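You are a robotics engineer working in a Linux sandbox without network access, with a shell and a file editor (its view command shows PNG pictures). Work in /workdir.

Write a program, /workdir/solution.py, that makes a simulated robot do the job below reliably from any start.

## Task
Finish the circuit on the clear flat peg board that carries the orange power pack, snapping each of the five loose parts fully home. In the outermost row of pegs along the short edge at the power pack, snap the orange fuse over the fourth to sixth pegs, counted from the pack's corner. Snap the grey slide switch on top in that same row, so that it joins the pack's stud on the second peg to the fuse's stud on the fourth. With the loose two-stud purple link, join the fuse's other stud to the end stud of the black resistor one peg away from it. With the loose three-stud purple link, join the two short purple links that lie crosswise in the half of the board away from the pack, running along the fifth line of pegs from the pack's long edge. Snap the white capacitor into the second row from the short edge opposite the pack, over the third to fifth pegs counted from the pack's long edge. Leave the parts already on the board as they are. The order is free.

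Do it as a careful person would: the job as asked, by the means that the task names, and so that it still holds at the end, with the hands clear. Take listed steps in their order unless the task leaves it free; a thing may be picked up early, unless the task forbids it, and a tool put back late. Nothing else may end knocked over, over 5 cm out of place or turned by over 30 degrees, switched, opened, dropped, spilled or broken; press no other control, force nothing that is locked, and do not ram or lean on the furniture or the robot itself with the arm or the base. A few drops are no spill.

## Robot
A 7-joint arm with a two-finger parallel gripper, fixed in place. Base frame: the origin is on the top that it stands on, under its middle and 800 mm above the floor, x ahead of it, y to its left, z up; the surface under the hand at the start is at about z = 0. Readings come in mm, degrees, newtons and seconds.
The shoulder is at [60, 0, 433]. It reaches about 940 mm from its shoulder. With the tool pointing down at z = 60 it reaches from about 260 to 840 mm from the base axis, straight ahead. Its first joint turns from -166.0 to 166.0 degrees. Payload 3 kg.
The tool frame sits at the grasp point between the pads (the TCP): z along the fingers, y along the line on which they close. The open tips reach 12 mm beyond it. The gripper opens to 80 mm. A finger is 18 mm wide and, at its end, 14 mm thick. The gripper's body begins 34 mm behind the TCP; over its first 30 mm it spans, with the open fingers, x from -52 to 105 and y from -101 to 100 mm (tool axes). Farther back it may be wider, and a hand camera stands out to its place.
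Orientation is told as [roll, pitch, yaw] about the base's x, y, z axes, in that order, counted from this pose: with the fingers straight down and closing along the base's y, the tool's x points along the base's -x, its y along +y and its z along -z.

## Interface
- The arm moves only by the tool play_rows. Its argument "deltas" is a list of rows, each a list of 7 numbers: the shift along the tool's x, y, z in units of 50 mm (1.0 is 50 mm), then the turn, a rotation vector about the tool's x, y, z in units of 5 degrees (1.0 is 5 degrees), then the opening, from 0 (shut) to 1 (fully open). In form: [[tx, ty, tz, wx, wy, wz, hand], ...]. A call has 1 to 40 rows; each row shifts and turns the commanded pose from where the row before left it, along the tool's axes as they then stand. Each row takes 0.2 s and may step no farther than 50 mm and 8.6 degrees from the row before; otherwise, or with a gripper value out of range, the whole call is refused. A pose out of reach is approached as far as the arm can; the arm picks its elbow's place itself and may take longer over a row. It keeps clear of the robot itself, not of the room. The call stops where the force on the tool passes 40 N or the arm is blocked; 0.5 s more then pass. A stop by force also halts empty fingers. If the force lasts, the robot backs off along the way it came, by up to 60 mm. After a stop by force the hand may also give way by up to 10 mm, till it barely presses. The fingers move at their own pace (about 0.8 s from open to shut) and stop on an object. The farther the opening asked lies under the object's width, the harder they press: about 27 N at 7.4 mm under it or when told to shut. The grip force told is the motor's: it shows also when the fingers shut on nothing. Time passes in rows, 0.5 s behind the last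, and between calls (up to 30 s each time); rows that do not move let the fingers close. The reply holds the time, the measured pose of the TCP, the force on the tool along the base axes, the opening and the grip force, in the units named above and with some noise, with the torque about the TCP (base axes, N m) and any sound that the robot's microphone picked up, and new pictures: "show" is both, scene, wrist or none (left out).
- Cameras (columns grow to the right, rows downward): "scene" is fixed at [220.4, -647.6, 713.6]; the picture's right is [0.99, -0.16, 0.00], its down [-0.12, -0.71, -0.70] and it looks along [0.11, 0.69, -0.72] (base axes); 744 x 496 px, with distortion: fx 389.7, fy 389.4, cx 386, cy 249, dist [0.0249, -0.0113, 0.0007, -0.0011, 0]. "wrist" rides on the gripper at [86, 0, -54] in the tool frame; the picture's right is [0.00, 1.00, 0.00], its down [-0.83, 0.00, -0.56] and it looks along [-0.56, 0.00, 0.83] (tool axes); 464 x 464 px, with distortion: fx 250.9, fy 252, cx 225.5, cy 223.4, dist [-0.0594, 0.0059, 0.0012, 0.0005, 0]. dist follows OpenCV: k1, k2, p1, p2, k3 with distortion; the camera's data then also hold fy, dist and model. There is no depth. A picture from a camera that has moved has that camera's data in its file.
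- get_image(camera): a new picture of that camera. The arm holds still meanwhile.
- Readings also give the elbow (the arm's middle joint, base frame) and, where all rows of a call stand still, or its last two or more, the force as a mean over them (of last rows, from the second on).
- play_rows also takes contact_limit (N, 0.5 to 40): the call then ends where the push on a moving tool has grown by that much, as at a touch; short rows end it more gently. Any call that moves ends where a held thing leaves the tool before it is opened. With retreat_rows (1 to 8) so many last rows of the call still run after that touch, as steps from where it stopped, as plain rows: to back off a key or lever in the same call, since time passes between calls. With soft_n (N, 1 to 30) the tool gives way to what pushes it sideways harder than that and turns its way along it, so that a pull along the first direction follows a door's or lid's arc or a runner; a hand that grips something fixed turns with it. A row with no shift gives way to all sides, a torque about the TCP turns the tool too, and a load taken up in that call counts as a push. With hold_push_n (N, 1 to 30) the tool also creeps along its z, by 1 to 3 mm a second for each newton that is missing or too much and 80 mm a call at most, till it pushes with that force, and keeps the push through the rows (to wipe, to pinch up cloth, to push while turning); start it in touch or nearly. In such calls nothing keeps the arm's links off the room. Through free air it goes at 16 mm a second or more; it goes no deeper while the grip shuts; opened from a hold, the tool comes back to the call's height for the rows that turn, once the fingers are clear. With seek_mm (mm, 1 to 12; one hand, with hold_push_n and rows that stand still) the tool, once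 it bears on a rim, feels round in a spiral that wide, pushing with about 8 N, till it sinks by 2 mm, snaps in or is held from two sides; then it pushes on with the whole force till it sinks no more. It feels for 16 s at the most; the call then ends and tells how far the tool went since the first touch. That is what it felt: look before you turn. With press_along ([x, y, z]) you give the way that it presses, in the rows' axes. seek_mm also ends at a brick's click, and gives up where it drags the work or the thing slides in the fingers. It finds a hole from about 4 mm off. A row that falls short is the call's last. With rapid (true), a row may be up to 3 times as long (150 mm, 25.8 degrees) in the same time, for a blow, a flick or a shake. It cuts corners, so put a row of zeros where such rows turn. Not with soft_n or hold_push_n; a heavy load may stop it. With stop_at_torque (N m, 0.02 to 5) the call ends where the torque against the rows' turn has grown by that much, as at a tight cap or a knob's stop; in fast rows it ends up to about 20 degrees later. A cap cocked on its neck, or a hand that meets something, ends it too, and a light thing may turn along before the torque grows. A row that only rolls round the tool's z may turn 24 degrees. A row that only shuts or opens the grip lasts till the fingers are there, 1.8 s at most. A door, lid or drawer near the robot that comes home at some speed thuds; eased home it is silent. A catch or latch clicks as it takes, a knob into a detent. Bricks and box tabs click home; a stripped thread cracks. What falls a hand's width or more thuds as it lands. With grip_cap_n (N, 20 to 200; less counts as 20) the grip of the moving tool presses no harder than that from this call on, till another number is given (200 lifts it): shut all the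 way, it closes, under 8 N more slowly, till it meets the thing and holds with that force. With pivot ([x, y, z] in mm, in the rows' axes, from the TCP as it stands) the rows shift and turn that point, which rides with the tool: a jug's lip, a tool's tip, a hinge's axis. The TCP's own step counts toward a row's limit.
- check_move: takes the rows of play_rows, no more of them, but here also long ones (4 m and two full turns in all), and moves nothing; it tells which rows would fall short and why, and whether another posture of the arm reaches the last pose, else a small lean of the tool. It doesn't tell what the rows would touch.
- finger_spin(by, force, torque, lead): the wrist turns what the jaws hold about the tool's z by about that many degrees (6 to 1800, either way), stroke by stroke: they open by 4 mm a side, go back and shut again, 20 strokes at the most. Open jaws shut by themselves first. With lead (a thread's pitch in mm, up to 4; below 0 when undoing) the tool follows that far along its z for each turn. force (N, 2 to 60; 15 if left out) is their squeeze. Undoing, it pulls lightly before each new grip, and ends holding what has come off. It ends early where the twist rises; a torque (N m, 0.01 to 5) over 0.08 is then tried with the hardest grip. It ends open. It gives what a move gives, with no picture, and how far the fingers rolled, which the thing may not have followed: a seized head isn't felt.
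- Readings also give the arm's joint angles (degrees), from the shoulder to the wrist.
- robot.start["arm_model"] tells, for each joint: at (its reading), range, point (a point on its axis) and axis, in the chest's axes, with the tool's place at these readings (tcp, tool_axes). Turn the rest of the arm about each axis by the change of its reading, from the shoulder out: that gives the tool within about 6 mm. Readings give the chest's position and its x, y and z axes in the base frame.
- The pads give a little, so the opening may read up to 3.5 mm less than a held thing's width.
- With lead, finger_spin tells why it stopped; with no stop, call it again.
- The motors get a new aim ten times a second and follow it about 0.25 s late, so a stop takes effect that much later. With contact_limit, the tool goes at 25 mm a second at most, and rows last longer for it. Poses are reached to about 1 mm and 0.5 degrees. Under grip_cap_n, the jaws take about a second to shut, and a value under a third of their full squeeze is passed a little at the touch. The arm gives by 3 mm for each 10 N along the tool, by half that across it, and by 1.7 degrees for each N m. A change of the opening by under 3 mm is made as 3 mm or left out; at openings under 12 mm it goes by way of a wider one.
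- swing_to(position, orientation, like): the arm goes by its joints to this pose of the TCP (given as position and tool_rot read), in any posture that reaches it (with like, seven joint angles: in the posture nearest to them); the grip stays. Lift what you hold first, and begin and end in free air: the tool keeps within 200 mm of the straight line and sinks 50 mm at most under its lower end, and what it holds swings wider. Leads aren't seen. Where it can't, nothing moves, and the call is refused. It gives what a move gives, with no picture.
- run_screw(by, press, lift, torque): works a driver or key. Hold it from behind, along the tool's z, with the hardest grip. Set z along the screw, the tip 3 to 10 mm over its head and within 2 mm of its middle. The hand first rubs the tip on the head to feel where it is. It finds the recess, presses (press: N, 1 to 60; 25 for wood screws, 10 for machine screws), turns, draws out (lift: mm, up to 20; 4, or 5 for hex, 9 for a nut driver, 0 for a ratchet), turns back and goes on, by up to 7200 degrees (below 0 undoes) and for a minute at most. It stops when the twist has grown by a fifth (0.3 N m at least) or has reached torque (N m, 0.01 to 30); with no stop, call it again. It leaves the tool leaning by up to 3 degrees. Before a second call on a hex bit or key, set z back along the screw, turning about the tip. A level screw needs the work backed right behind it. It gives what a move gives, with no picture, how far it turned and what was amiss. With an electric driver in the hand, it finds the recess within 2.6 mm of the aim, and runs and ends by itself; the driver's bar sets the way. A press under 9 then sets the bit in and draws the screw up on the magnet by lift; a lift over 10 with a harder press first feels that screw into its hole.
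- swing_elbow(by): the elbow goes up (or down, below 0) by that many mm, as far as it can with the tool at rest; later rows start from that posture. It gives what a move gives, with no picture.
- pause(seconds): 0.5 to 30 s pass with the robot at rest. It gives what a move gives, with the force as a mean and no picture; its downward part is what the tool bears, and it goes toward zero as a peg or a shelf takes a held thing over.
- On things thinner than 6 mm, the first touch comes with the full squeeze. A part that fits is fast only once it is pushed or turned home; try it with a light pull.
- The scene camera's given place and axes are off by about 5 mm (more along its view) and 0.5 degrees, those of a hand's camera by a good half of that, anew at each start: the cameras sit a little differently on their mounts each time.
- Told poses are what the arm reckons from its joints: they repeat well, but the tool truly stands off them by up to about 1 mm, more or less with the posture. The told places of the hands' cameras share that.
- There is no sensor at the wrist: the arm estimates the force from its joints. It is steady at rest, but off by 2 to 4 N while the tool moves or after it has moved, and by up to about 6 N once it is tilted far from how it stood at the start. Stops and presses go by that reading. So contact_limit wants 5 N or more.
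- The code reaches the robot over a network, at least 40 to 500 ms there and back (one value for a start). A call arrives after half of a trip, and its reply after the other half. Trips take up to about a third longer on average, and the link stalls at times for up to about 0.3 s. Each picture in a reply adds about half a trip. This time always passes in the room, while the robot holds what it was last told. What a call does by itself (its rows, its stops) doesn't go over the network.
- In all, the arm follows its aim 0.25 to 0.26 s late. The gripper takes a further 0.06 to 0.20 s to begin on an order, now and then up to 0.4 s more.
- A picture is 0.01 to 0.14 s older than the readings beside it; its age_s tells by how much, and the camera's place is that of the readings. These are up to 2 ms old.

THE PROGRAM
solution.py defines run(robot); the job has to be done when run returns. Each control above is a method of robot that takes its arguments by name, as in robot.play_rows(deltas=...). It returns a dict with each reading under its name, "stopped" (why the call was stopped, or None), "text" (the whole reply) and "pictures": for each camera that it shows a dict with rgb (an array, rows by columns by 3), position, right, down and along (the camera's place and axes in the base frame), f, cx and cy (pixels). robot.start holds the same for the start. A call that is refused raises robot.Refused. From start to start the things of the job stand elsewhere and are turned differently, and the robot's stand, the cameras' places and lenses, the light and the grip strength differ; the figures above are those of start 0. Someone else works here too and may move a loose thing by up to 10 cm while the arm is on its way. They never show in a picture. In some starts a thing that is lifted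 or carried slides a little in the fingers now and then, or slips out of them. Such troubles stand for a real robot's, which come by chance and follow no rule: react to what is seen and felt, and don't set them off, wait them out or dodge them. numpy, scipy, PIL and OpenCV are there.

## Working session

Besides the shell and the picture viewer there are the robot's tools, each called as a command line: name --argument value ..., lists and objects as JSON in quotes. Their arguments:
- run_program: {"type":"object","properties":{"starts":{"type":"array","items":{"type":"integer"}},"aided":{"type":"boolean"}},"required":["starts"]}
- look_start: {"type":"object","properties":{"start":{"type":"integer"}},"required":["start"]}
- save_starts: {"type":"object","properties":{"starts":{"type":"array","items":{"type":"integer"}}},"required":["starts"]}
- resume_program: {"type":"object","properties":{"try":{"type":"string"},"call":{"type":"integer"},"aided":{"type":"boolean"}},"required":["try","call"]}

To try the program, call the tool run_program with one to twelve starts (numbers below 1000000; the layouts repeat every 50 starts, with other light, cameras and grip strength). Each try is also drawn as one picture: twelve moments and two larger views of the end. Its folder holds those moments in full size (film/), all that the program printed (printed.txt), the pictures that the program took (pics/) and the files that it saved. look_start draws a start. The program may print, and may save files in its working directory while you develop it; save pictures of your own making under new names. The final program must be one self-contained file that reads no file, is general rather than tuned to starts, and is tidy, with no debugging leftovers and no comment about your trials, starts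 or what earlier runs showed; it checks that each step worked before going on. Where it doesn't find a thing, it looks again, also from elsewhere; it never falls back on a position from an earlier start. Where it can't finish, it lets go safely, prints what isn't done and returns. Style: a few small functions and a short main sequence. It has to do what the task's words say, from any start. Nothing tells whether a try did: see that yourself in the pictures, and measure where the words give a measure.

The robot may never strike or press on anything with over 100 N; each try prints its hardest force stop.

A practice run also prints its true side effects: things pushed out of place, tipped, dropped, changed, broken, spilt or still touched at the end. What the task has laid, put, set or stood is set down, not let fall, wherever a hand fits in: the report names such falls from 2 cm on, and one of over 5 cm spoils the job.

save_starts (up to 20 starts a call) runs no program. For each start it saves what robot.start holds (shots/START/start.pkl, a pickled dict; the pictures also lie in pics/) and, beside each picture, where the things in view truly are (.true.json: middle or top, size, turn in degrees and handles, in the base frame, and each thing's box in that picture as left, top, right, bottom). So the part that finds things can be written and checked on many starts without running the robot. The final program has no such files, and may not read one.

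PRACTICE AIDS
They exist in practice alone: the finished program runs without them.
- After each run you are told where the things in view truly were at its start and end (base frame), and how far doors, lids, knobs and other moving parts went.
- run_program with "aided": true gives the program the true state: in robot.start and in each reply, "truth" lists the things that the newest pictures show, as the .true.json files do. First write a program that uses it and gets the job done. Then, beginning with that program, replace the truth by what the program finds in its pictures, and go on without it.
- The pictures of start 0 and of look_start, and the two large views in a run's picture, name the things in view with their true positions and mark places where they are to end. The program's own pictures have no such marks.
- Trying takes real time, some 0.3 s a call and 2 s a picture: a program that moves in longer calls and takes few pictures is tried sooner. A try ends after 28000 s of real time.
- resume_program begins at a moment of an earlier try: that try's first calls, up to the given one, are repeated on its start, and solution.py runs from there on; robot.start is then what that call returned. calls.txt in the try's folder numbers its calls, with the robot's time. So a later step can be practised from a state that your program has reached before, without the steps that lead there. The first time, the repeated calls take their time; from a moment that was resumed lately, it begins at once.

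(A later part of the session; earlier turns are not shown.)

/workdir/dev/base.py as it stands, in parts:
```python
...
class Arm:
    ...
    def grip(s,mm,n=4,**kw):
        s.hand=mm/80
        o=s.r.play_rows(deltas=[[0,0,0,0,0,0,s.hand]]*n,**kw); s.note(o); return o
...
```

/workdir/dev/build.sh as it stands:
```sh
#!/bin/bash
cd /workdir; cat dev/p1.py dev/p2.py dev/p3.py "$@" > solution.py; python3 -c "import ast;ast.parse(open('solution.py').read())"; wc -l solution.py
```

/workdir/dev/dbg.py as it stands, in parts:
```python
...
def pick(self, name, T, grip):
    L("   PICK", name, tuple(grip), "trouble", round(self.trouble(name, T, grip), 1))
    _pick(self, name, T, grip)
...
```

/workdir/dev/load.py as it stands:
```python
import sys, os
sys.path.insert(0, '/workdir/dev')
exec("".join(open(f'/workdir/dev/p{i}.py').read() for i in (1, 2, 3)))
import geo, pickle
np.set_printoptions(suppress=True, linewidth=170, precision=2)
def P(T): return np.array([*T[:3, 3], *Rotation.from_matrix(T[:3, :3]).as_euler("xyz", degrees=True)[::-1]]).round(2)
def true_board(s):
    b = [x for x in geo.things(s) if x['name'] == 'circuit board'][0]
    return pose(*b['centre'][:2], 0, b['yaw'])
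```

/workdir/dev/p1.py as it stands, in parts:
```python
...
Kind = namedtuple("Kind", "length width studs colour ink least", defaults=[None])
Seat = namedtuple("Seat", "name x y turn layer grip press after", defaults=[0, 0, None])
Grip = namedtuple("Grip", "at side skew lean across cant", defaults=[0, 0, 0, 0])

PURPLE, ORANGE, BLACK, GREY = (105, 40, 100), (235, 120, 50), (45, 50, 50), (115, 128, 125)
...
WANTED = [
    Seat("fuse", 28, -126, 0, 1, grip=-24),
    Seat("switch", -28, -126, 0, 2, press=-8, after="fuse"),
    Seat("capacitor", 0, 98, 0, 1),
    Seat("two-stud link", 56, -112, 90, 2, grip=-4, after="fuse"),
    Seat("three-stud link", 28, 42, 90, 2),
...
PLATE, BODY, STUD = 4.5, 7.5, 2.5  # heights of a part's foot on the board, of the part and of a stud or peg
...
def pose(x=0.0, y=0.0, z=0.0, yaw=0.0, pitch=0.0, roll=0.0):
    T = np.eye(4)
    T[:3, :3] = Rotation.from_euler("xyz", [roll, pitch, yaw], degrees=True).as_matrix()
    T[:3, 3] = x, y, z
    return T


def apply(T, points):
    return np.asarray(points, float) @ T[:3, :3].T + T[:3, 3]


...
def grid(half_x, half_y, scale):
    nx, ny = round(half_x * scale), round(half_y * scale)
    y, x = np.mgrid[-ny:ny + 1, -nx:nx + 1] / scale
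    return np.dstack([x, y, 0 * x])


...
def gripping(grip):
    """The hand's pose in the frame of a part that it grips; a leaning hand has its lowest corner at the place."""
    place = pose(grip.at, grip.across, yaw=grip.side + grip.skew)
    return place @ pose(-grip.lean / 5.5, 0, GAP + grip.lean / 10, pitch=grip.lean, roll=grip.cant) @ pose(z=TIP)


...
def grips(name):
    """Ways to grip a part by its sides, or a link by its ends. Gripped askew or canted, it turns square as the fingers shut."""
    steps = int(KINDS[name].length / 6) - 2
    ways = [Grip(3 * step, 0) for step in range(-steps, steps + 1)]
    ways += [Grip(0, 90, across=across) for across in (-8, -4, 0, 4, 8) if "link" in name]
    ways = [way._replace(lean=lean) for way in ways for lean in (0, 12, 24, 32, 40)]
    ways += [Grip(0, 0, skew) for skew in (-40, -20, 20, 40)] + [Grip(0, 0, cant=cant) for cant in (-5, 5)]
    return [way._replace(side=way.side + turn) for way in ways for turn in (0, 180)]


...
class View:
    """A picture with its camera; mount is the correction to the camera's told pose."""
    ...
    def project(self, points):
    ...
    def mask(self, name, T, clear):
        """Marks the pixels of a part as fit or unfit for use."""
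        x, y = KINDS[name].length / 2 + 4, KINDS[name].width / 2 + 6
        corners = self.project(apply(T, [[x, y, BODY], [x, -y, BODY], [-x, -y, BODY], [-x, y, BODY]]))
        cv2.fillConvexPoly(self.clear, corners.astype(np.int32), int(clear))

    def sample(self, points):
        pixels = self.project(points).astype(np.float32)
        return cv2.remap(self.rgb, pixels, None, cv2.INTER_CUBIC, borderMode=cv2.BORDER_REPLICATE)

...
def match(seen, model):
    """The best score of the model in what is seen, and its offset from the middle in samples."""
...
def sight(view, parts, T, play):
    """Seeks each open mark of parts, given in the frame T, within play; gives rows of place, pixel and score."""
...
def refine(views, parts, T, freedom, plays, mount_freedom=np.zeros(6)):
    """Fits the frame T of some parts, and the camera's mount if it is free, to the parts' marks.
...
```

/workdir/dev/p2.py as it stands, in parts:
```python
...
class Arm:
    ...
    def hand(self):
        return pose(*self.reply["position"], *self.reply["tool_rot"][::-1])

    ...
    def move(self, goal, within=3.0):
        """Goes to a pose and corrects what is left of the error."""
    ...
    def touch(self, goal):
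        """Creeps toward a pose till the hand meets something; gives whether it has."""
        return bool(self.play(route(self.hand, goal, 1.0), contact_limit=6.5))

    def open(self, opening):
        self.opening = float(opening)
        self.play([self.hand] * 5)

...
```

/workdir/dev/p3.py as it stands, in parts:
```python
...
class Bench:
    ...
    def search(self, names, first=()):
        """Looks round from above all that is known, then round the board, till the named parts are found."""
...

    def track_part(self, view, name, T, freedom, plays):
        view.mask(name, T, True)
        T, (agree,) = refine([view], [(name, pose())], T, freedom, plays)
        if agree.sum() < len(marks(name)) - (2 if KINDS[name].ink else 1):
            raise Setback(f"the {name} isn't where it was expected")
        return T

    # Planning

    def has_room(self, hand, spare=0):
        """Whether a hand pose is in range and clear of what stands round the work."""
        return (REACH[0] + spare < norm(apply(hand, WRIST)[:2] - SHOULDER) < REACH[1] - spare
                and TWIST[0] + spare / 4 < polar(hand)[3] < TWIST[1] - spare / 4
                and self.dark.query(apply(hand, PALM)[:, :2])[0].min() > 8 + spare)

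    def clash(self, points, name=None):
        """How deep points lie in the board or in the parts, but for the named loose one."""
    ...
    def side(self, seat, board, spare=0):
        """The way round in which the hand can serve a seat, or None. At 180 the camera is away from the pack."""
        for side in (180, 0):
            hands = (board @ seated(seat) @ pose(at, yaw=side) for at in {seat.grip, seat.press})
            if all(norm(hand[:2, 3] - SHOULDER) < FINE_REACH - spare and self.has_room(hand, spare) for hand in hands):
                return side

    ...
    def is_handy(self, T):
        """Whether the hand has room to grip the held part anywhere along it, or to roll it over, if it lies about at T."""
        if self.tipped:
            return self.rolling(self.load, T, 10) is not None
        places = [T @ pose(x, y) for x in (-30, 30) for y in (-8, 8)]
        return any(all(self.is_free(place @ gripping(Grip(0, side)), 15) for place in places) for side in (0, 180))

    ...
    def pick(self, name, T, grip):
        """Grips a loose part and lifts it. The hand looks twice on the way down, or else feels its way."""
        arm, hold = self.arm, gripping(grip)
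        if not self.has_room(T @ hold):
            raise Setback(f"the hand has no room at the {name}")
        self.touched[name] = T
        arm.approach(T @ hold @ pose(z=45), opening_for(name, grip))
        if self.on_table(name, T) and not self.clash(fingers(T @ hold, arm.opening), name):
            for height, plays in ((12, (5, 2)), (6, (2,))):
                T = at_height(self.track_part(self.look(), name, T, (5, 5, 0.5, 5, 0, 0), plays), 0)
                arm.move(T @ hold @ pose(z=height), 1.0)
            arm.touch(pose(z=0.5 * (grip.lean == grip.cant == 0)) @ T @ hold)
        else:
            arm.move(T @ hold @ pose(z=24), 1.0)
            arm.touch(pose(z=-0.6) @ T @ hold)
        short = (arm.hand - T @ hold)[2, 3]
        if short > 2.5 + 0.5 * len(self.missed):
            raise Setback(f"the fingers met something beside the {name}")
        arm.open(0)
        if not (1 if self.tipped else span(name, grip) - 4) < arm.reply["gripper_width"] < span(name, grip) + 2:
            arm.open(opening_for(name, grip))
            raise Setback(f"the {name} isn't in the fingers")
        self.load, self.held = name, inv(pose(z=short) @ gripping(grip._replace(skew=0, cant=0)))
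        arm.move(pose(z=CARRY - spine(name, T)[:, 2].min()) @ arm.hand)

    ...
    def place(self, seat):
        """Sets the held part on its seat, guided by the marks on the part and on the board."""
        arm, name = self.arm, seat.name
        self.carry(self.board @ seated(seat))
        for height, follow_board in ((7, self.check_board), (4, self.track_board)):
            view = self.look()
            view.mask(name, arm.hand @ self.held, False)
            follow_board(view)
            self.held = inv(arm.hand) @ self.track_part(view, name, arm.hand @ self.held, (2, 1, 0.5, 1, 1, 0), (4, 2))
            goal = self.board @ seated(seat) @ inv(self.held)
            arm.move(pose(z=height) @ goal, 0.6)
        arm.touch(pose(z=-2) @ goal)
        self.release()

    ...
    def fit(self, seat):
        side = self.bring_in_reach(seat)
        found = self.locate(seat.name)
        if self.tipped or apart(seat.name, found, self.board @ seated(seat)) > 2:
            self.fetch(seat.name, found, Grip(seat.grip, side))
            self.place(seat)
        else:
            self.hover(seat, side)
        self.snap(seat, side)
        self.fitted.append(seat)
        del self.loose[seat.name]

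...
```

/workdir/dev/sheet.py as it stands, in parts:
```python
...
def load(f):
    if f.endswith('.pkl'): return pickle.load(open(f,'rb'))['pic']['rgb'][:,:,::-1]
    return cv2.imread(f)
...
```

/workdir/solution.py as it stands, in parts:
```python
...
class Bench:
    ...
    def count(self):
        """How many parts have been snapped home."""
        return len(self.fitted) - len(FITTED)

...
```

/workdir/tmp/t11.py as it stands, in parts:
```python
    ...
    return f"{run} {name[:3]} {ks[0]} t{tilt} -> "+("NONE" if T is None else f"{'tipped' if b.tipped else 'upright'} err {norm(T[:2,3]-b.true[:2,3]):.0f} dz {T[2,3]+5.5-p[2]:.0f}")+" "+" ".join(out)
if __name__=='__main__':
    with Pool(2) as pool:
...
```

```bash
cd /workdir && sed -n '218,252p;284,302p;319,320p;344,390p' runs/055_start157/log.txt | sed 's/stops so far.*//' | cut -c1-230 | grep -v "swing\|look_from/soar"
```

```text
#171 persist/fit/snap/press t307.9 [479.0, -75.1, 32.8] [-0.2, 0.0, -25.4] F [-0.9, 0.5, 8.7] w 0.0 24.7 
#172 persist/fit/snap/press t309.1 [478.7, -75.4, 31.7] [-0.1, -0.1, -25.4] F [-0.6, 1.3, 12.0] w 0.0 24.7  heard: snap
#173 persist/fit/snap/press t310.7 [478.3, -75.1, 48.1] [-0.2, 0.2, -25.4] F [-0.4, 0.6, 0.0] w 0.0 24.4 
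#174 persist/free_hand t311.7 [478.3, -75.0, 47.9] [-0.2, 0.3, -25.3] F [-0.4, 0.6, 0.1] w 0.0 25.0  mean force: [-0.43, 0.56, 0.13]
#175 persist/free_hand/rise/move t313.1 [478.6, -74.7, 95.1] [-0.2, 0.2, -25.3] F [-1.1, 1.0, -0.5] w 0.0 24.7 
#176 slide_board/approach/soar/move t315.2 [478.3, -75.2, 149.4] [0.1, 0.0, -25.3] F [-0.3, -0.6, -0.7] w 0.0 24.6 
#178 slide_board/approach/travel/move t318.4 [324.0, -132.6, 95.2] [0.1, 4.1, -24.9] F [1.2, 1.3, -0.3] w 79.9 0.1 
#179 slide_board/approach/travel/move t319.7 [323.1, -133.4, 76.6] [0.1, 4.1, -24.9] F [-0.6, -0.2, 0.9] w 79.9 0.1 
#180 fit/bring_in_reach/slide_board/look PIC wrist
   refine board [353.71 -77.57   0.    64.74   0.     0.  ] d [ 0.17 -0.32  0.    0.07  0.    0.  ] ['13/13'] 
#181 fit/bring_in_reach/slide_board/open t322.9 [323.6, -133.3, 76.5] [-0.2, 4.4, -25.0] F [-0.6, -0.2, 0.6] w 0.0 23.1  mean force: [-0.58, -0.17, 0.62]
#182 bring_in_reach/slide_board/drag/move t324.3 [323.1, -133.1, 30.8] [0.0, 4.0, -25.0] F [-0.1, 0.5, 2.0] w 0.0 23.0 
#183 bring_in_reach/slide_board/drag/touch t328.5 [324.4, -133.5, 17.3] [0.1, 4.0, -25.0] F [0.0, -0.8, 0.0] w 0.0 23.7 stopped in row 17: the force on the tool changed by as much as was asked; the commanded pose now lie
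#184 fit/bring_in_reach/slide_board/drag t330.3 [324.2, -133.3, 16.9] [0.1, 3.4, -24.9] F [0.7, 0.2, 14.5] w 0.0 23.4  mean force: [0.85, 0.03, 12.26]
#185 fit/bring_in_reach/slide_board/drag t332.4 [339.8, -137.2, 17.4] [0.2, 3.6, -24.8] F [0.2, 0.7, 1.3] w 0.2 0.9 stopped in row 6: the force on the tool passed its limit at 40 N (the readings are from after the st 
#186 slide_board/drag/rise/move t334.0 [339.5, -137.5, 95.1] [0.2, 3.7, -24.9] F [-0.4, 0.8, -1.4] w 0.0 0.0  
#189 slide_board/find_board/look_from/look PIC wrist
   refine board [367.77 -81.95   0.    64.87   0.     0.  ] d [ 1.76  1.08  0.   -0.13  0.    0.  ] ['36/37'] 
!! SETBACK the board didn't slide far enough
#190 persist/free_hand t342.1 [378.0, -156.6, 270.4] [0.0, -0.2, -116.3] F [-0.2, 0.7, -1.3] w 0.0 0.0  mean force: [-0.21, 0.73, -1.29] 
#192 slide_board/approach/travel/move t347.8 [340.7, -138.7, 94.8] [0.0, 0.2, -23.1] F [-0.7, 0.0, 0.4] w 79.7 0.1  
#193 slide_board/approach/travel/move t349.1 [340.8, -139.2, 76.3] [0.1, 0.6, -22.6] F [-1.1, 0.5, -0.6] w 79.7 0.1  
#194 fit/bring_in_reach/slide_board/look PIC wrist
   refine board [367.84 -81.73   0.    64.84   0.     0.  ] d [ 0.23  0.03  0.   -0.03  0.    0.  ] ['13/13'] 
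#195 fit/bring_in_reach/slide_board/open t352.4 [340.8, -139.2, 76.3] [0.1, 0.6, -22.6] F [-1.1, 0.5, -0.6] w 0.0 25.3  mean force: [-1.13, 0.45, -0.67] 
#196 bring_in_reach/slide_board/drag/move t353.8 [340.8, -138.4, 30.4] [0.0, 0.1, -22.6] F [-1.0, -0.2, -2.0] w 0.0 25.4  
#197 bring_in_reach/slide_board/drag/touch t357.8 [340.9, -138.5, 16.7] [0.1, 0.1, -23.1] F [0.1, 1.7, -0.4] w 0.0 24.9 stopped in row 16: the force on the tool changed by as much as was asked; the commanded pose now lie 
#198 fit/bring_in_reach/slide_board/drag t359.7 [341.0, -138.6, 16.6] [0.1, 0.2, -23.1] F [-1.7, 3.6, 14.9] w 0.0 25.4  mean force: [-1.6, 3.41, 12.77] 
#199 fit/bring_in_reach/slide_board/drag t364.9 [441.3, -138.3, 17.0] [0.0, 0.0, -23.1] F [-2.3, -0.1, 8.5] w 0.0 25.3  
#200 slide_board/drag/rise/move t366.6 [441.8, -137.6, 88.9] [0.1, 0.1, -23.1] F [0.4, 1.4, -0.5] w 0.0 24.9  
#201 slide_board/drag/rise/move t367.9 [442.1, -138.4, 95.1] [0.1, 0.1, -23.1] F [1.2, 1.8, -0.3] w 0.0 25.1  
#224 persist/fit/place/look PIC wrist
   refine board [465.71 -82.64   0.    65.87   0.     0.  ] d [ 1.11 -0.17  0.   -0.08  0.    0.  ] ['9/9'] 
   refine capacitor [376.82 -40.14  31.    65.95   0.24   0.  ] d [ 2.64 -0.38 -0.2  -0.05  0.24 -0.  ] ['2/4'] 
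#225 persist/fit/place/move t422.4 [374.5, -45.8, 25.6] [0.0, 0.0, -113.9] F [-1.1, 0.4, -1.2] w 21.2 32.2  
#226 persist/fit/place/move t423.6 [375.1, -44.7, 26.7] [0.3, 0.4, -114.4] F [-0.4, 0.0, 0.4] w 21.2 31.9  
#227 persist/fit/place/move t424.9 [374.6, -44.5, 25.3] [0.0, 0.0, -113.9] F [0.0, 0.4, -0.9] w 21.2 31.8  
#228 persist/fit/place/move t426.1 [375.0, -44.5, 26.3] [-0.4, 0.4, -113.9] F [-0.1, 1.2, 0.1] w 21.2 31.9  
#229 persist/fit/place/look PIC wrist
   refine board [465.58 -82.65   0.    65.99   0.     0.  ] d [-0.06  0.12  0.    0.12  0.    0.  ] ['6/6'] 
   refine capacitor [375.59 -41.78  11.75  66.29  -0.59   0.4 ] d [-0.02  0.84 -0.07  0.24 -0.42  0.  ] ['3/4'] 
#230 persist/fit/place/move t428.1 [375.1, -45.6, 23.1] [0.0, 0.0, -114.4] F [-0.4, 1.8, 1.2] w 21.2 31.6  
#231 persist/fit/place/touch t429.7 [375.2, -45.6, 22.9] [0.0, 0.0, -114.4] F [-1.2, 1.6, 0.0] w 21.2 32.1 stopped in row 3: the force on the tool changed by as much as was asked; the commanded pose now lies 
#232 fit/place/release/open t431.5 [375.1, -45.5, 22.8] [0.3, -0.3, -114.4] F [-0.4, 1.7, -1.3] w 26.2 0.1  mean force: [-0.61, 1.64, -1.2] 
#233 fit/place/release/move t432.7 [375.8, -46.5, 47.9] [0.4, -0.3, -114.4] F [0.0, -0.2, -1.1] w 26.2 0.0  
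#234 fit/snap/miss/look PIC wrist
   refine board [465.77 -82.82   0.    65.92   0.     0.  ] d [-0.09 -0.25  0.   -0.07  0.    0.  ] ['9/9'] 
   refine capacitor [376.3  -42.84   5.5   65.92   0.     0.  ] d [-0.  0.  0. -0.  0.  0.] ['0/4'] 
!! SETBACK the capacitor isn't where it was expected
#235 persist/free_hand t434.6 [375.6, -46.4, 47.8] [0.3, -0.3, -114.4] F [0.1, -0.2, -1.0] w 26.2 0.1  mean force: [0.09, -0.16, -1.04] 
   ON BOARD capacitor [375.1 -45.    6.5  65.6  -0.5] rel [-3. 98.  7. -0.] 
   PICK capacitor (0, 0, 0, 0, 0) trouble 0.0
#271 search_closely/search_closely/look_from/look PIC wrist
   refine board [466.91 -83.61   0.    65.92   0.     0.  ] d [-0.35 -2.02  0.    0.05  0.    0.  ] ['31/32'] 
   refine board [466.66 -83.27   0.    65.81   0.     0.  ] d [ 0.21  0.37  0.   -0.11  0.    0.  ] ['4/5'] 
   refine board [466.77 -83.1    0.    65.9    0.     0.  ] d [ 0.2  -0.03  0.    0.09  0.    0.  ] ['29/30'] 
   refine board [466.86 -83.93   0.    65.95   0.     0.  ] d [-0.72 -0.42  0.    0.05  0.    0.  ] ['15/17'] 
   ON BOARD capacitor [444.7 114.9   0.2  65.8  -0.3] rel [173. 101.   0.  -0.] 
   PICK capacitor (0, 180, 0, 0, 0) trouble 0.0
#273 pick/approach/travel/move t571.7 [444.5, 114.7, 95.4] [0.1, 0.0, 65.7] F [-0.8, 0.5, -1.2] w 30.3 0.1  
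#274 pick/approach/travel/move t573.1 [444.4, 114.7, 59.6] [-0.3, -0.3, 65.7] F [-0.4, 0.3, -0.2] w 30.3 0.1  
#275 fetch/pick/pick/look PIC wrist
   refine capacitor [ 444.87  115.22    0.15 -114.36    0.27   -0.  ] d [-0.34 -0.   -0.1  -0.12  0.    0.  ] ['4/4'] 
#276 fetch/pick/pick/move t575.0 [445.1, 115.0, 26.0] [0.1, -0.7, 65.6] F [-0.3, -1.4, -1.6] w 30.3 0.0  
#277 fetch/pick/pick/look PIC wrist
   refine capacitor [ 444.98  115.33    0.02 -114.27    0.27   -0.  ] d [-0.15  0.05  0.02  0.09  0.    0.  ] ['4/4'] 
#278 fetch/pick/pick/move t576.8 [445.0, 115.6, 20.6] [0.1, 0.0, 66.2] F [0.0, -0.5, -1.8] w 30.3 0.1  
#279 fetch/pick/pick/touch t579.0 [445.5, 115.9, 14.7] [0.1, 0.0, 65.6] F [0.6, 0.6, -1.7] w 30.3 0.1  
#280 fetch/pick/pick/open t581.1 [445.5, 115.8, 14.9] [-0.3, -0.3, 65.7] F [0.9, 1.0, -1.5] w 21.2 32.2  mean force: [0.83, 0.84, -1.51] 
#281 fetch/pick/pick/move t582.4 [445.1, 115.3, 44.6] [-0.2, -0.3, 65.7] F [0.8, 0.5, -0.7] w 21.2 32.0  
#282 place/carry/travel/move t588.8 [376.9, -43.8, 44.4] [0.0, 0.0, -114.3] F [-0.3, -1.3, -0.1] w 21.2 32.2  
#283 persist/fit/place/look PIC wrist
   refine board [467.38 -83.85   0.    65.91   0.     0.  ] d [ 0.29 -0.45  0.   -0.04  0.    0.  ] ['9/9'] 
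   refine capacitor [376.91 -43.79  29.7   65.7    0.     0.  ] d [ 0.02 -0.   -0.   -0.    0.    0.  ] ['0/4'] 
!! SETBACK the capacitor isn't where it was expected
#284 persist/free_hand t590.8 [376.9, -43.8, 44.3] [0.0, 0.1, -114.3] F [-0.4, -1.1, -0.2] w 21.2 32.4  mean force: [-0.38, -1.13, -0.15] 
#285 lay_aside/carry/travel/move t594.1 [646.4, -133.4, 43.5] [-0.3, 0.0, -114.3] F [-0.4, 0.9, -1.0] w 21.2 31.6  
#286 persist/free_hand/lay_aside/move t595.4 [647.6, -133.4, 26.4] [0.2, -0.1, -114.3] F [-0.5, -0.2, -1.4] w 21.2 32.6  
#287 persist/free_hand/lay_aside/touch t598.6 [647.5, -133.2, 18.2] [0.2, -0.1, -114.3] F [-1.5, 1.0, -0.5] w 21.2 31.8 stopped in row 12: the force on the tool changed by as much as was asked; the commanded pose now lie 
#288 free_hand/lay_aside/release/open t600.6 [647.6, -133.1, 18.2] [-0.1, 0.1, -114.3] F [-0.4, -0.3, -1.4] w 26.2 0.1  mean force: [-0.46, -0.05, -1.26] 
#289 free_hand/lay_aside/release/move t601.9 [647.9, -133.8, 43.4] [-0.1, 0.1, -114.3] F [-0.7, 0.0, -1.5] w 26.2 0.1  
#290 persist/free_hand/rise/move t603.4 [647.6, -134.4, 94.9] [-0.1, 0.1, -114.2] F [0.6, 0.0, -0.6] w 26.2 0.1  
#293 search_closely/search_closely/look_from/look PIC wrist
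#295 search_closely/search_closely/look_from/look PIC wrist
#297 search_closely/search_closely/look_from/look PIC wrist
#299 search_closely/search_closely/look_from/look PIC wrist
   refine board [466.73 -83.27   0.    65.86   0.     0.  ] d [ 0.26  0.83  0.   -0.05  0.    0.  ] ['34/34'] 
   refine board [466.88 -83.28   0.    65.95   0.     0.  ] d [ 0.05 -0.14  0.    0.1   0.    0.  ] ['13/13'] 
   refine board [466.78 -83.31   0.    65.89   0.     0.  ] d [-0.07  0.07  0.   -0.07  0.    0.  ] ['37/37'] 
   refine board [467.26 -83.19   0.    65.89   0.     0.  ] d [ 0.31 -0.38  0.    0.01  0.    0.  ] ['31/32'] 
   ON BOARD capacitor [ 647.7 -133.    -0.    65.8   -0.2] rel [  28. -185.   -0.   -0.] 
   PICK capacitor (0, 180, 0, 0, 0) trouble 0.0
```

```bash
cd /workdir && python3 - <<'E'
import pickle, numpy as np, cv2, glob
ims=[pickle.load(open(f'runs/055_start157/v{n}.pkl','rb'))['pic']['rgb'] for n in (224,229,234,277,283)]
fs=sorted(glob.glob('runs/055_start157/v3*.pkl')); print([f[-7:-4] for f in fs])
import re
print([l[:120] for l in open('runs/055_start157/log.txt').read().split('\n')[390:425] if 'refine' in l or 'PIC' in l])
ims.append(pickle.load(open(fs[3],'rb'))['pic']['rgb'])
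ims=[cv2.resize(np.asarray(i)[60:380,72:392],None,fx=1.5,fy=1.5,interpolation=cv2.INTER_CUBIC) for i in ims]
cv2.imwrite('tmp/a.png',np.vstack([np.hstack(ims[:3]),np.hstack(ims[3:])])[...,::-1])
E
```

```text
['303', '305', '311', '315', '322', '338', '342', '344', '357', '361', '363', '369', '373', '378', '394']
['#303 fetch/pick/pick/look PIC wrist', "   refine capacitor [ 647.66 -132.58   -0.13 -114.31    0.22   -0.  ] d [-0.35 -0.18 -0.12 -0.1   0.    0.  ] ['4/4'] ", '#305 fetch/pick/pick/look PIC wrist', "   refine capacitor [ 647.74 -132.49   -0.09 -114.31    0.22   -0.  ] d [-0.11  0.04 -0.09 -0.    0.    0.  ] ['4/4'] ", '#311 persist/fit/place/look PIC wrist', "   refine board [467.22 -83.61   0.    65.86   0.     0.  ] d [-0.4  -0.14  0.   -0.03  0.    0.  ] ['9/9'] ", "   refine capacitor [378.34 -42.57  29.54  66.07   0.21   0.1 ] d [ 0.78 -0.17 -0.05  0.07  0.12  0.  ] ['2/4'] ", '#315 persist/fit/place/look PIC wrist', "   refine board [467.47 -83.73   0.    65.99   0.     0.  ] d [-0.01 -0.27  0.    0.13  0.    0.  ] ['6/6'] ", "   refine capacitor [377.49 -43.63  11.77  66.48  -0.07   0.2 ] d [-0.22  0.17  0.02  0.31  0.02 -0.  ] ['2/4'] ", '#322 fit/snap/miss/look PIC wrist', "   refine board [468.33 -84.21   0.    65.83   0.     0.  ] d [-0.09 -0.98  0.   -0.15  0.    0.  ] ['9/9'] ", "   refine capacitor [378.5  -44.25   5.58  65.7    0.49  -0.  ] d [-0.32  0.31  0.08 -0.13  0.49  0.  ] ['3/4'] "]
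```

View /workdir/tmp/a.png

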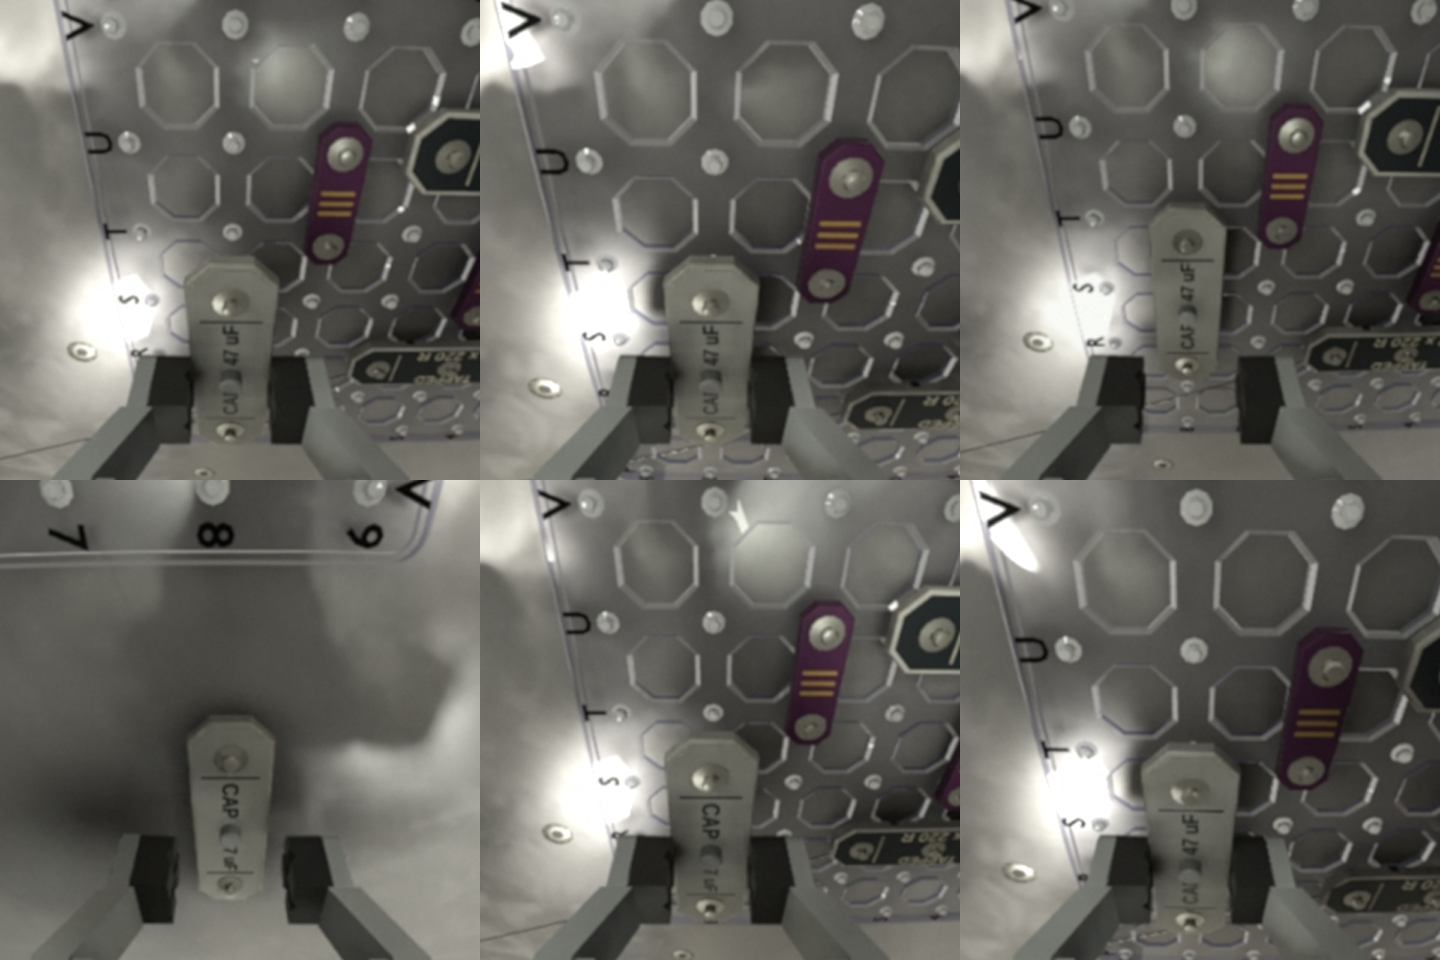

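```bash
cd /workdir && sed -n 23p runs/055_start157/log.txt | cut -c1-250; cat > tmp/t13.py <<'E'
exec(open('/workdir/dev/load.py').read())
import re
log=open('runs/055_start157/log.txt').read().split('\n')
mount=pose(*map(float,re.findall(r'\[([^\[\]\']*)\]',[l for l in log if l.count("/")>=8 and 'refine board' in l][0])[-1].split()))
ims=[]
for n,T in ((224,pose(376.82,-40.14,31,65.95,.24)@pose(-2.64,.38,.2)),(283,pose(376.91,-43.79,29.7,65.7)),(311,pose(378.34,-42.57,29.54,66.07)@pose(-.78,.17))):
    v=View(pickle.load(open(f'runs/055_start157/v{n}.pkl','rb'))['pic'],mount)
    for play in (4,2):
        s=sight(v,[('capacitor',pose())],T,play)
        print(n,play,[(r[0],(r[3:5]-v.project(apply(T,r[:3]))).round(1).tolist(),round(r[5],2)) for r in s])
    im=v.sample(apply(T@pose(z=BODY),grid(46,18,8))).clip(0,255).astype(np.uint8)
    for at in (-28,-21.25,21.25,28): cv2.circle(im,(int((46+at)*8),18*8),2,(255,0,0),-1)
    ims.append(im)
cv2.imwrite('tmp/a.png',np.vstack(ims)[...,::-1])
E
python3 tmp/t13.py
```

```text
   seen three-stud link [(1.31, [271.0, 99.0, 0.0, 0.0])]
224 4 [(np.float64(28.0), [1.2, -4.7], np.float64(0.51))]
224 2 [(np.float64(28.0), [0.0, 0.0], np.float64(0.0))]
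283 4 [(np.float64(21.25), [0.0, 0.0], np.float64(0.0)), (np.float64(28.0), [0.4, -6.9], np.float64(0.48))]
283 2 [(np.float64(21.25), [0.0, 0.0], np.float64(0.0)), (np.float64(28.0), [0.0, 0.0], np.float64(0.0))]
311 4 [(np.float64(28.0), [0.0, -0.7], np.float64(0.46))]
311 2 [(np.float64(28.0), [0.0, -0.7], np.float64(0.46))]
```

View /workdir/tmp/a.png

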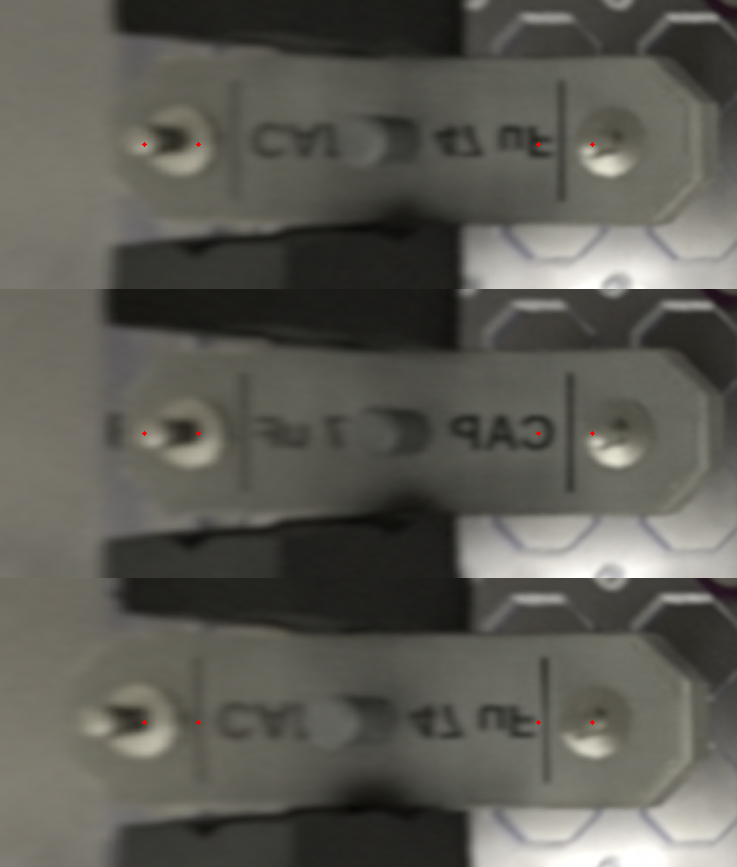

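```bash
cd /workdir && cat > tmp/t14.py <<'E'
import glob,re,sys
import numpy as np
H={'fuse':5.8,'capacitor':5.8,'switch':13.2,'two-stud link':13.2,'three-stud link':13.2}
for f in sorted(sum((glob.glob(f'runs/{p}*/log.txt') for p in sys.argv[1:]),[])):
    out=[]; name=None; zp=None; on=False
    for l in open(f):
        m=re.match(r'   PICK (.*?) \((.*?)\)',l)
        if m: name=m[1]; g=eval(m[2]); on=False; zp=None
        if 'pick/look' in l: on=True
        z=re.search(r' t[\d.]+ \[(.*?)\]',l)
        if z: z=float(z[1].split(',')[2])
        if 'pick/open' in l and on and g[3]==0: zp=z
        if zp and 'place/touch' in l: out.append(f"{name[:3]}:{zp-11.8:.1f}{z-zp-H[name]:+.1f}")
        if zp and 'lay_aside/touch' in l: out.append(f"{name[:3]}A:{zp-11.8:.1f}{z-zp:+.1f}")
        if 'SETBACK' in l and ('left' in l or 'slip' in l): out.append(f"{name[:3]}:SLIP")
    print(f.split('/')[1],*out)
E
python3 tmp/t14.py 033 045 046 047 055
```

```text
033_start100 fus:1.7+0.1 swi:2.0+0.6 cap:2.2+0.3 two:1.7+0.3 thr:1.9-0.1
033_start103 fus:1.8-0.3 swi:1.9+0.8 two:2.3+0.2 cap:1.4+0.2 thr:SLIP thr:SLIP
033_start105 cap:2.6+0.3 thr:2.1+0.4 fus:2.0+0.0 swi:2.5+1.2 two:1.4-0.5
033_start107 fus:1.5-0.4 fus:2.7+0.4 swi:2.8+0.5 two:2.0+0.0 cap:2.2+0.8 thr:1.7+0.2
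033_start108 cap:2.5+0.2 thr:2.3+0.1 fus:1.9+0.2 swi:SLIP swi:1.6-0.1 two:1.6+0.3
033_start114 fus:2.2-0.1 swi:2.5+0.6 two:1.8+0.3 thrA:1.9+0.3 cap:2.6-0.1 thrA:2.5-0.1 thr:2.4+0.3
045_start110 fus:2.1+0.1 swi:2.3+0.4 cap:2.3+0.2 two:1.7+0.1 thr:1.7+0.2
045_start113 fus:2.4+0.4 swi:2.5+0.5 cap:2.6+0.4 thr:2.0+0.3
045_start116 fus:3.4+0.0 swi:2.4+0.3 cap:2.4+0.3 two:1.9+0.1
045_start9 fus:2.9+0.1 swi:2.3+0.4 cap:1.9+1.7 thr:1.9+0.2
046_start116 fus:1.9+0.3 swi:2.1+0.3 cap:1.8+0.4 two:3.0+0.1 thr:2.6-0.1
046_start51 cap:2.3-0.2 thr:2.2+0.2 fus:2.5-0.3 swi:2.1+0.2 two:2.2+0.3
046_start58 cap:1.4+0.2 thr:2.0-0.2 fus:2.4-0.2 swi:1.7+0.2 two:3.1-0.1
046_start62 cap:1.1+0.5 thr:1.9+0.3 fus:1.5+0.3 swi:2.1+0.5
046_start67 fus:2.1+0.9 swi:1.9+2.3 cap:2.1+0.2 twoA:1.9+1.2 two:1.6-0.2 thr:2.1-0.2
046_start9 fus:1.9-0.1 swi:SLIP swi:2.2+0.4 cap:2.2+0.4 twoA:2.0+1.6 two:3.0+0.0
055_start150 fus:1.9+0.1 swi:2.0+0.4 cap:1.7+0.1 two:2.6+0.0 thr:2.5+0.0
055_start151 cap:SLIP cap:1.3+0.7 thr:2.5+0.0 fus:SLIP fus:2.9+0.2 swi:2.1+0.4 two:2.0+1.9
055_start152 fus:1.7-0.1 swi:2.5+0.2 two:2.4+0.4 thr:2.5+0.5 cap:2.4+0.6
055_start153 fus:2.3-0.2 swi:2.7+0.0 two:1.9+0.1 thr:2.6+0.1
055_start154 fus:1.9+0.2 swi:2.1+0.5 cap:2.6+0.2 two:3.1-0.1 thr:2.2+0.2
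055_start155 cap:2.1+0.4 thr:2.6+0.3 fus:1.6+0.1 swi:1.9+0.6 two:2.8+0.3
055_start156 cap:1.2+0.7 thr:2.5-0.2 fus:2.5+0.1 swi:1.8+0.2 two:2.0-0.1
055_start157 fus:1.9-0.2 swi:2.5+0.3 two:2.5+0.9 cap:2.4+2.9 capA:3.1+3.3 cap:1.8+0.4 thr:1.7+0.4
055_start158 cap:2.7+0.4 thr:2.2-0.1 fus:2.5+0.3 swi:2.1+0.3 two:2.4+0.0
055_start159 fus:1.6-0.1 swi:2.2-0.6 cap:2.1+0.4 two:2.4-0.1 thr:1.6+0.1
```

```bash
cd /workdir && cat > tmp/t15.py <<'E'
exec(open('/workdir/dev/load.py').read())
import re,glob
from multiprocessing import Pool
H={'fuse':5.8,'capacitor':5.8,'switch':13.2,'two-stud link':13.2,'three-stud link':13.2}
ALT=[((2,1,.5,1,1,0),(4,2)),((1,1,2,1,1,0),(6,3,2)),((1.5,1,1.5,1,1,0),(6,3,2)),((1,1,2,1,2,0),(6,3,2))]
def job(f):
    log=open(f).read().split('\n'); out=[]
    ms=[l for l in log if l.count("/")>=8 and 'refine board' in l]
    if not ms: return []
    mount=pose(*map(float,re.findall(r'\[([^\[\]\']*)\]',ms[0])[-1].split()))
    first=False; zp=None; res=None
    for i,l in enumerate(log):
        z=re.search(r' t[\d.]+ \[(.*?)\]',l)
        if z: z=float(z[1].split(',')[2])
        if 'pick/open' in l: first=True; zp=z; res=None
        if 'place/look' in l and first:
            first=False; n=int(l.split()[0][1:])
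            m=re.match(r'   refine (.*?) \[(.*?)\] d \[(.*?)\]',log[i+2])
            if not m or m[1]=='board': continue
            name=m[1]; T=pose(*map(float,m[2].split()))@inv(pose(*map(float,m[3].split())))
            v=View(pickle.load(open(f.replace('log.txt',f'v{n:03d}.pkl'),'rb'))['pic'],mount); v.mask(name,T,True)
            res=[]
            for fr,pl in ALT:
                R,(ag,)=refine([v],[(name,pose())],T,fr,pl); d=P(inv(T)@R); res.append(f"x{d[0]:+.1f} z{d[2]:+.1f} p{d[4]:+.1f} {ag.sum()}/{len(ag)}")
        if res and ('place/touch' in l or 'lay_aside/touch' in l):
            out.append((z-zp-H[name]*('place' in l),f.split('/')[1][:12].ljust(12)+' '+name[:3],res)); res=None
    return out
if __name__=='__main__':
    rows=sum(Pool(4).map(job,sorted(sum((glob.glob(f'runs/{p}*/log.txt') for p in sys.argv[1:]),[]))),[])
    rows.sort(key=lambda r:-r[0])
    for s,n,res in rows[:14]: print(n,f"{s:+.1f}",' | '.join(res))
    for nm in ('fus','swi','cap','two','thr'):
        rs=[r for r in rows if r[0]<0.7 and r[1].endswith(nm)]
        for k in range(len(ALT)):
            a=np.array([[float(x[1:]) for x in r[2][k].split()[:3]]+[eval(r[2][k].split()[3])] for r in rs]); print(nm,k,len(a),a.mean(0),a.std(0),a[:,3].min())
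E
nproc; python3 tmp/t15.py 045 046 055
```

```text
2
055_start157 cap +3.3 x+0.0 z-0.0 p+0.0 0/4 | x+0.7 z-3.1 p+0.3 2/4 | x+1.8 z-2.0 p+0.3 2/4 | x+0.6 z-2.9 p+0.8 2/4
055_start157 cap +2.9 x+2.6 z-0.2 p+0.2 2/4 | x+0.5 z-2.3 p+0.2 2/4 | x+1.3 z-1.6 p+0.2 2/4 | x+0.4 z-2.2 p+0.5 2/4
046_start67  swi +2.3 x+1.5 z-0.1 p+0.1 2/4 | x+0.2 z-1.0 p+0.3 4/4 | x+0.6 z-0.8 p+0.1 3/4 | x+0.2 z-0.4 p+1.7 2/4
055_start151 two +1.9 x+2.1 z-0.3 p-0.4 3/3 | x+0.4 z-1.5 p+0.3 3/3 | x+0.9 z-1.2 p+0.1 3/3 | x+0.3 z-1.6 p+0.4 3/3
045_start9   cap +1.7 x+2.4 z-0.3 p-0.6 2/4 | x+0.5 z-1.8 p+0.2 2/4 | x+1.0 z-1.4 p-0.0 2/4 | x+0.4 z-1.8 p+0.3 2/4
046_start67  fus +0.9 x+2.3 z+0.1 p+1.3 3/4 | x+1.4 z-0.5 p+1.6 4/4 | x+2.3 z+0.2 p+1.3 3/4 | x+0.4 z-1.5 p+3.0 4/4
055_start157 two +0.9 x+0.7 z-0.0 p+0.2 3/3 | x+0.3 z-0.4 p+0.4 3/3 | x+0.5 z-0.2 p+0.3 3/3 | x+0.1 z-0.4 p+0.6 3/3
055_start151 cap +0.7 x-1.5 z+0.2 p+0.5 3/4 | x-0.2 z+1.1 p+0.1 3/4 | x-0.5 z+0.9 p+0.2 3/4 | x-0.2 z+1.1 p+0.1 3/4
055_start156 cap +0.7 x+1.1 z-0.1 p+0.1 2/4 | x+0.1 z-1.1 p+0.0 2/4 | x+0.4 z-0.8 p+0.1 2/4 | x+0.1 z-1.1 p+0.1 2/4
055_start152 cap +0.6 x+0.5 z+0.0 p+0.5 4/4 | x+0.3 z-0.1 p+0.6 4/4 | x+0.5 z+0.1 p+0.5 4/4 | x+0.1 z-0.2 p+0.8 4/4
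055_start155 swi +0.6 x+1.4 z+0.2 p-0.2 3/4 | x+0.3 z+1.1 p+0.2 3/4 | x+0.6 z+0.8 p+0.0 3/4 | x+0.2 z+1.1 p+0.2 3/4
046_start62  swi +0.5 x-0.4 z-0.0 p-0.2 2/4 | x-0.2 z+0.2 p-0.2 2/4 | x-0.4 z+0.0 p-0.2 2/4 | x-0.1 z-0.0 p-0.7 2/4
055_start154 swi +0.5 x-0.3 z+0.1 p+0.5 4/4 | x+0.1 z+0.4 p+0.3 4/4 | x+0.0 z+0.4 p+0.3 4/4 | x-0.1 z+0.3 p+0.4 4/4
045_start113 swi +0.5 x-1.3 z+0.2 p+0.5 4/4 | x-0.1 z+1.0 p+0.3 4/4 | x-0.2 z+0.8 p+0.4 4/4 | x-0.1 z+0.9 p+0.5 4/4
fus 0 19 [ 0.05 -0.03  0.44  0.97] [0.71 0.11 0.4  0.08] 0.75
fus 1 19 [-0.03 -0.07  0.5   0.99] [0.47 0.43 0.36 0.06] 0.75
fus 2 19 [-0.01 -0.07  0.49  0.96] [0.68 0.4  0.29 0.12] 0.5
fus 3 19 [-0.26 -0.29  0.81  0.99] [0.3  0.51 0.66 0.06] 0.75
swi 0 19 [-0.21  0.04  0.08  0.71] [0.77 0.09 0.31 0.22] 0.5
swi 1 19 [-0.02  0.31  0.1   0.74] [0.16 0.64 0.28 0.22] 0.5
swi 2 19 [-0.07  0.23  0.11  0.78] [0.35 0.51 0.26 0.21] 0.5
swi 3 19 [-0.06  0.27  0.13  0.74] [0.12 0.55 0.59 0.22] 0.5
cap 0 16 [ 0.1  -0.04  0.01  0.7 ] [0.58 0.06 0.24 0.18] 0.5
cap 1 16 [-0.02 -0.18  0.04  0.72] [0.2  0.37 0.26 0.17] 0.5
cap 2 16 [-0.01 -0.16  0.06  0.72] [0.35 0.3  0.21 0.17] 0.5
cap 3 16 [-0.04 -0.2   0.04  0.72] [0.14 0.39 0.39 0.17] 0.5
two 0 15 [-0.05  0.02  0.15  1.  ] [0.64 0.07 0.26 0.  ] 1.0
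two 1 15 [0.05 0.07 0.15 1.  ] [0.2  0.44 0.3  0.  ] 1.0
two 2 15 [0.07 0.09 0.14 1.  ] [0.36 0.33 0.26 0.  ] 1.0
two 3 15 [0.01 0.05 0.22 1.  ] [0.11 0.44 0.44 0.  ] 1.0
thr 0 17 [-0.06 -0.05 -0.01  1.  ] [0.75 0.13 0.34 0.  ] 1.0
thr 1 17 [-0.04 -0.05 -0.01  0.99] [0.18 0.56 0.19 0.05] 0.8
thr 2 17 [-0.06 -0.08  0.01  0.99] [0.34 0.47 0.17 0.05] 0.8
thr 3 17 [-0.05 -0.05 -0.02  0.99] [0.14 0.58 0.23 0.05] 0.8
```

```bash
cd /workdir && python3 - <<'E'
def sub(f, a, b):
    s = open(f).read(); assert s.count(a) == 1, (f, a, s.count(a)); open(f, 'w').write(s.replace(a, b))
p1, p2, p3 = (f'dev/p{i}.py' for i in (1, 2, 3))
sub(p1, '''Seat = namedtuple("Seat", "name x y turn layer grip press after", defaults=[0, 0, None])
Grip = namedtuple("Grip", "at side skew lean across cant", defaults=[0, 0, 0, 0])
''', '''Grip = namedtuple("Grip", "at side skew lean across cant high", defaults=[0] * 7)
Seat = namedtuple("Seat", "name x y turn layer grip press after", defaults=[Grip(), 0, None])
''')
sub(p1, 'grip=-24)', 'grip=Grip(-24, high=1))')
sub(p1, 'grip=-4,', 'grip=Grip(-4),')
sub(p1, 'GAP + grip.lean / 10,', 'GAP + grip.high + grip.lean / 10,')
sub(p1, '[Grip(3 * step, 0) for', '[Grip(3 * step) for')
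sub(p1, '[Grip(0, 90, across=across) for', '[Grip(side=90, across=across) for')
sub(p1, '[Grip(0, 0, skew) for skew in (-40, -20, 20, 40)] + [Grip(0, 0, cant=cant) for', '[Grip(skew=skew) for skew in (-40, -20, 20, 40)] + [Grip(cant=cant) for')
sub(p3, 'for at in {seat.grip, seat.press})', 'for at in {seat.grip.at, seat.press})')
sub(p3, 'gripping(Grip(0, side))', 'gripping(Grip(side=side))')
sub(p3, 'Grip(seat.grip, side)', 'seat.grip._replace(side=side)')
sub(p3, '''            arm.touch(pose(z=0.5 * (grip.lean == grip.cant == 0)) @ T @ hold)
        else:
            arm.move(T @ hold @ pose(z=24), 1.0)
            arm.touch(pose(z=-0.6) @ T @ hold)
''', '''        else:
            arm.move(T @ hold @ pose(z=24), 1.0)
        arm.touch(pose(z=0 if grip.cant else -0.6) @ T @ hold)
''')
sub(p3, '''    # Planning
''', '''    def track_load(self, view):
        """Updates the held part's pose in the hand. It has either slid down between the fingers or sits a little aside."""
        expected = self.arm.hand @ self.held
        T = self.track_part(view, self.load, expected, (1, 1, 2, 1, 1.5, 0), (6, 3, 2))
        if T[2, 3] > expected[2, 3] - 1.2:
            T = self.track_part(view, self.load, expected, (2, 1, 0.5, 1, 1, 0), (4, 2))
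        self.held = inv(self.arm.hand) @ T

    # Planning
''')
sub(p3, '''            self.held = inv(arm.hand) @ self.track_part(view, name, arm.hand @ self.held, (2, 1, 0.5, 1, 1, 0), (4, 2))
''', '''            self.track_load(view)
''')
sub('dev/dbg.py', 'tuple(grip)', 'tuple(grip)')  if False else None
E
python3 tmp/t4.py | head -8; dev/build.sh dev/dbg.py
```

```text
0 aside-two130(3,0,24,c0) aside-thr178(0,0,32,c0) (1s)
1 B50/l0/o69 B50/l0/o69 (1s)
2 aside-two78(0,0,12,c0) aside-thr136(0,0,32,c0) B70/l0/o69 B70/l0/o69 (1s)
3 push-cap72(0,0,0,c5) B80/l0/o91 B80/l0/o91 (1s)
4 B206/l10/o93 B206/l10/o93 (1s)
5 cap@0 B166/l0/o56 fus@0 swi@0 B166/l0/o56 (1s)
6 aside-cap113(0,0,0,c-5) AT(530,280) B166/l14/o71 B166/l14/o71 (2s)
7 B117/l4/o63 aside-thr120(0,0,24,c0) B117/l4/o63 (1s)
1259 solution.py
Traceback (most recent call last):
  File "/workdir/tmp/t4.py", line 42, in <module>
    for s in range(20): print(s,sim(stands[s],true_board(s)),flush=True)
                        ~~~~~^^^^^^^^^^^^^^^^^^^^^^^^^^^^^^^^^^^^^^^^^^^
BrokenPipeError: [Errno 32] Broken pipe
Exception ignored on flushing sys.stdout:
BrokenPipeError: [Errno 32] Broken pipe
```

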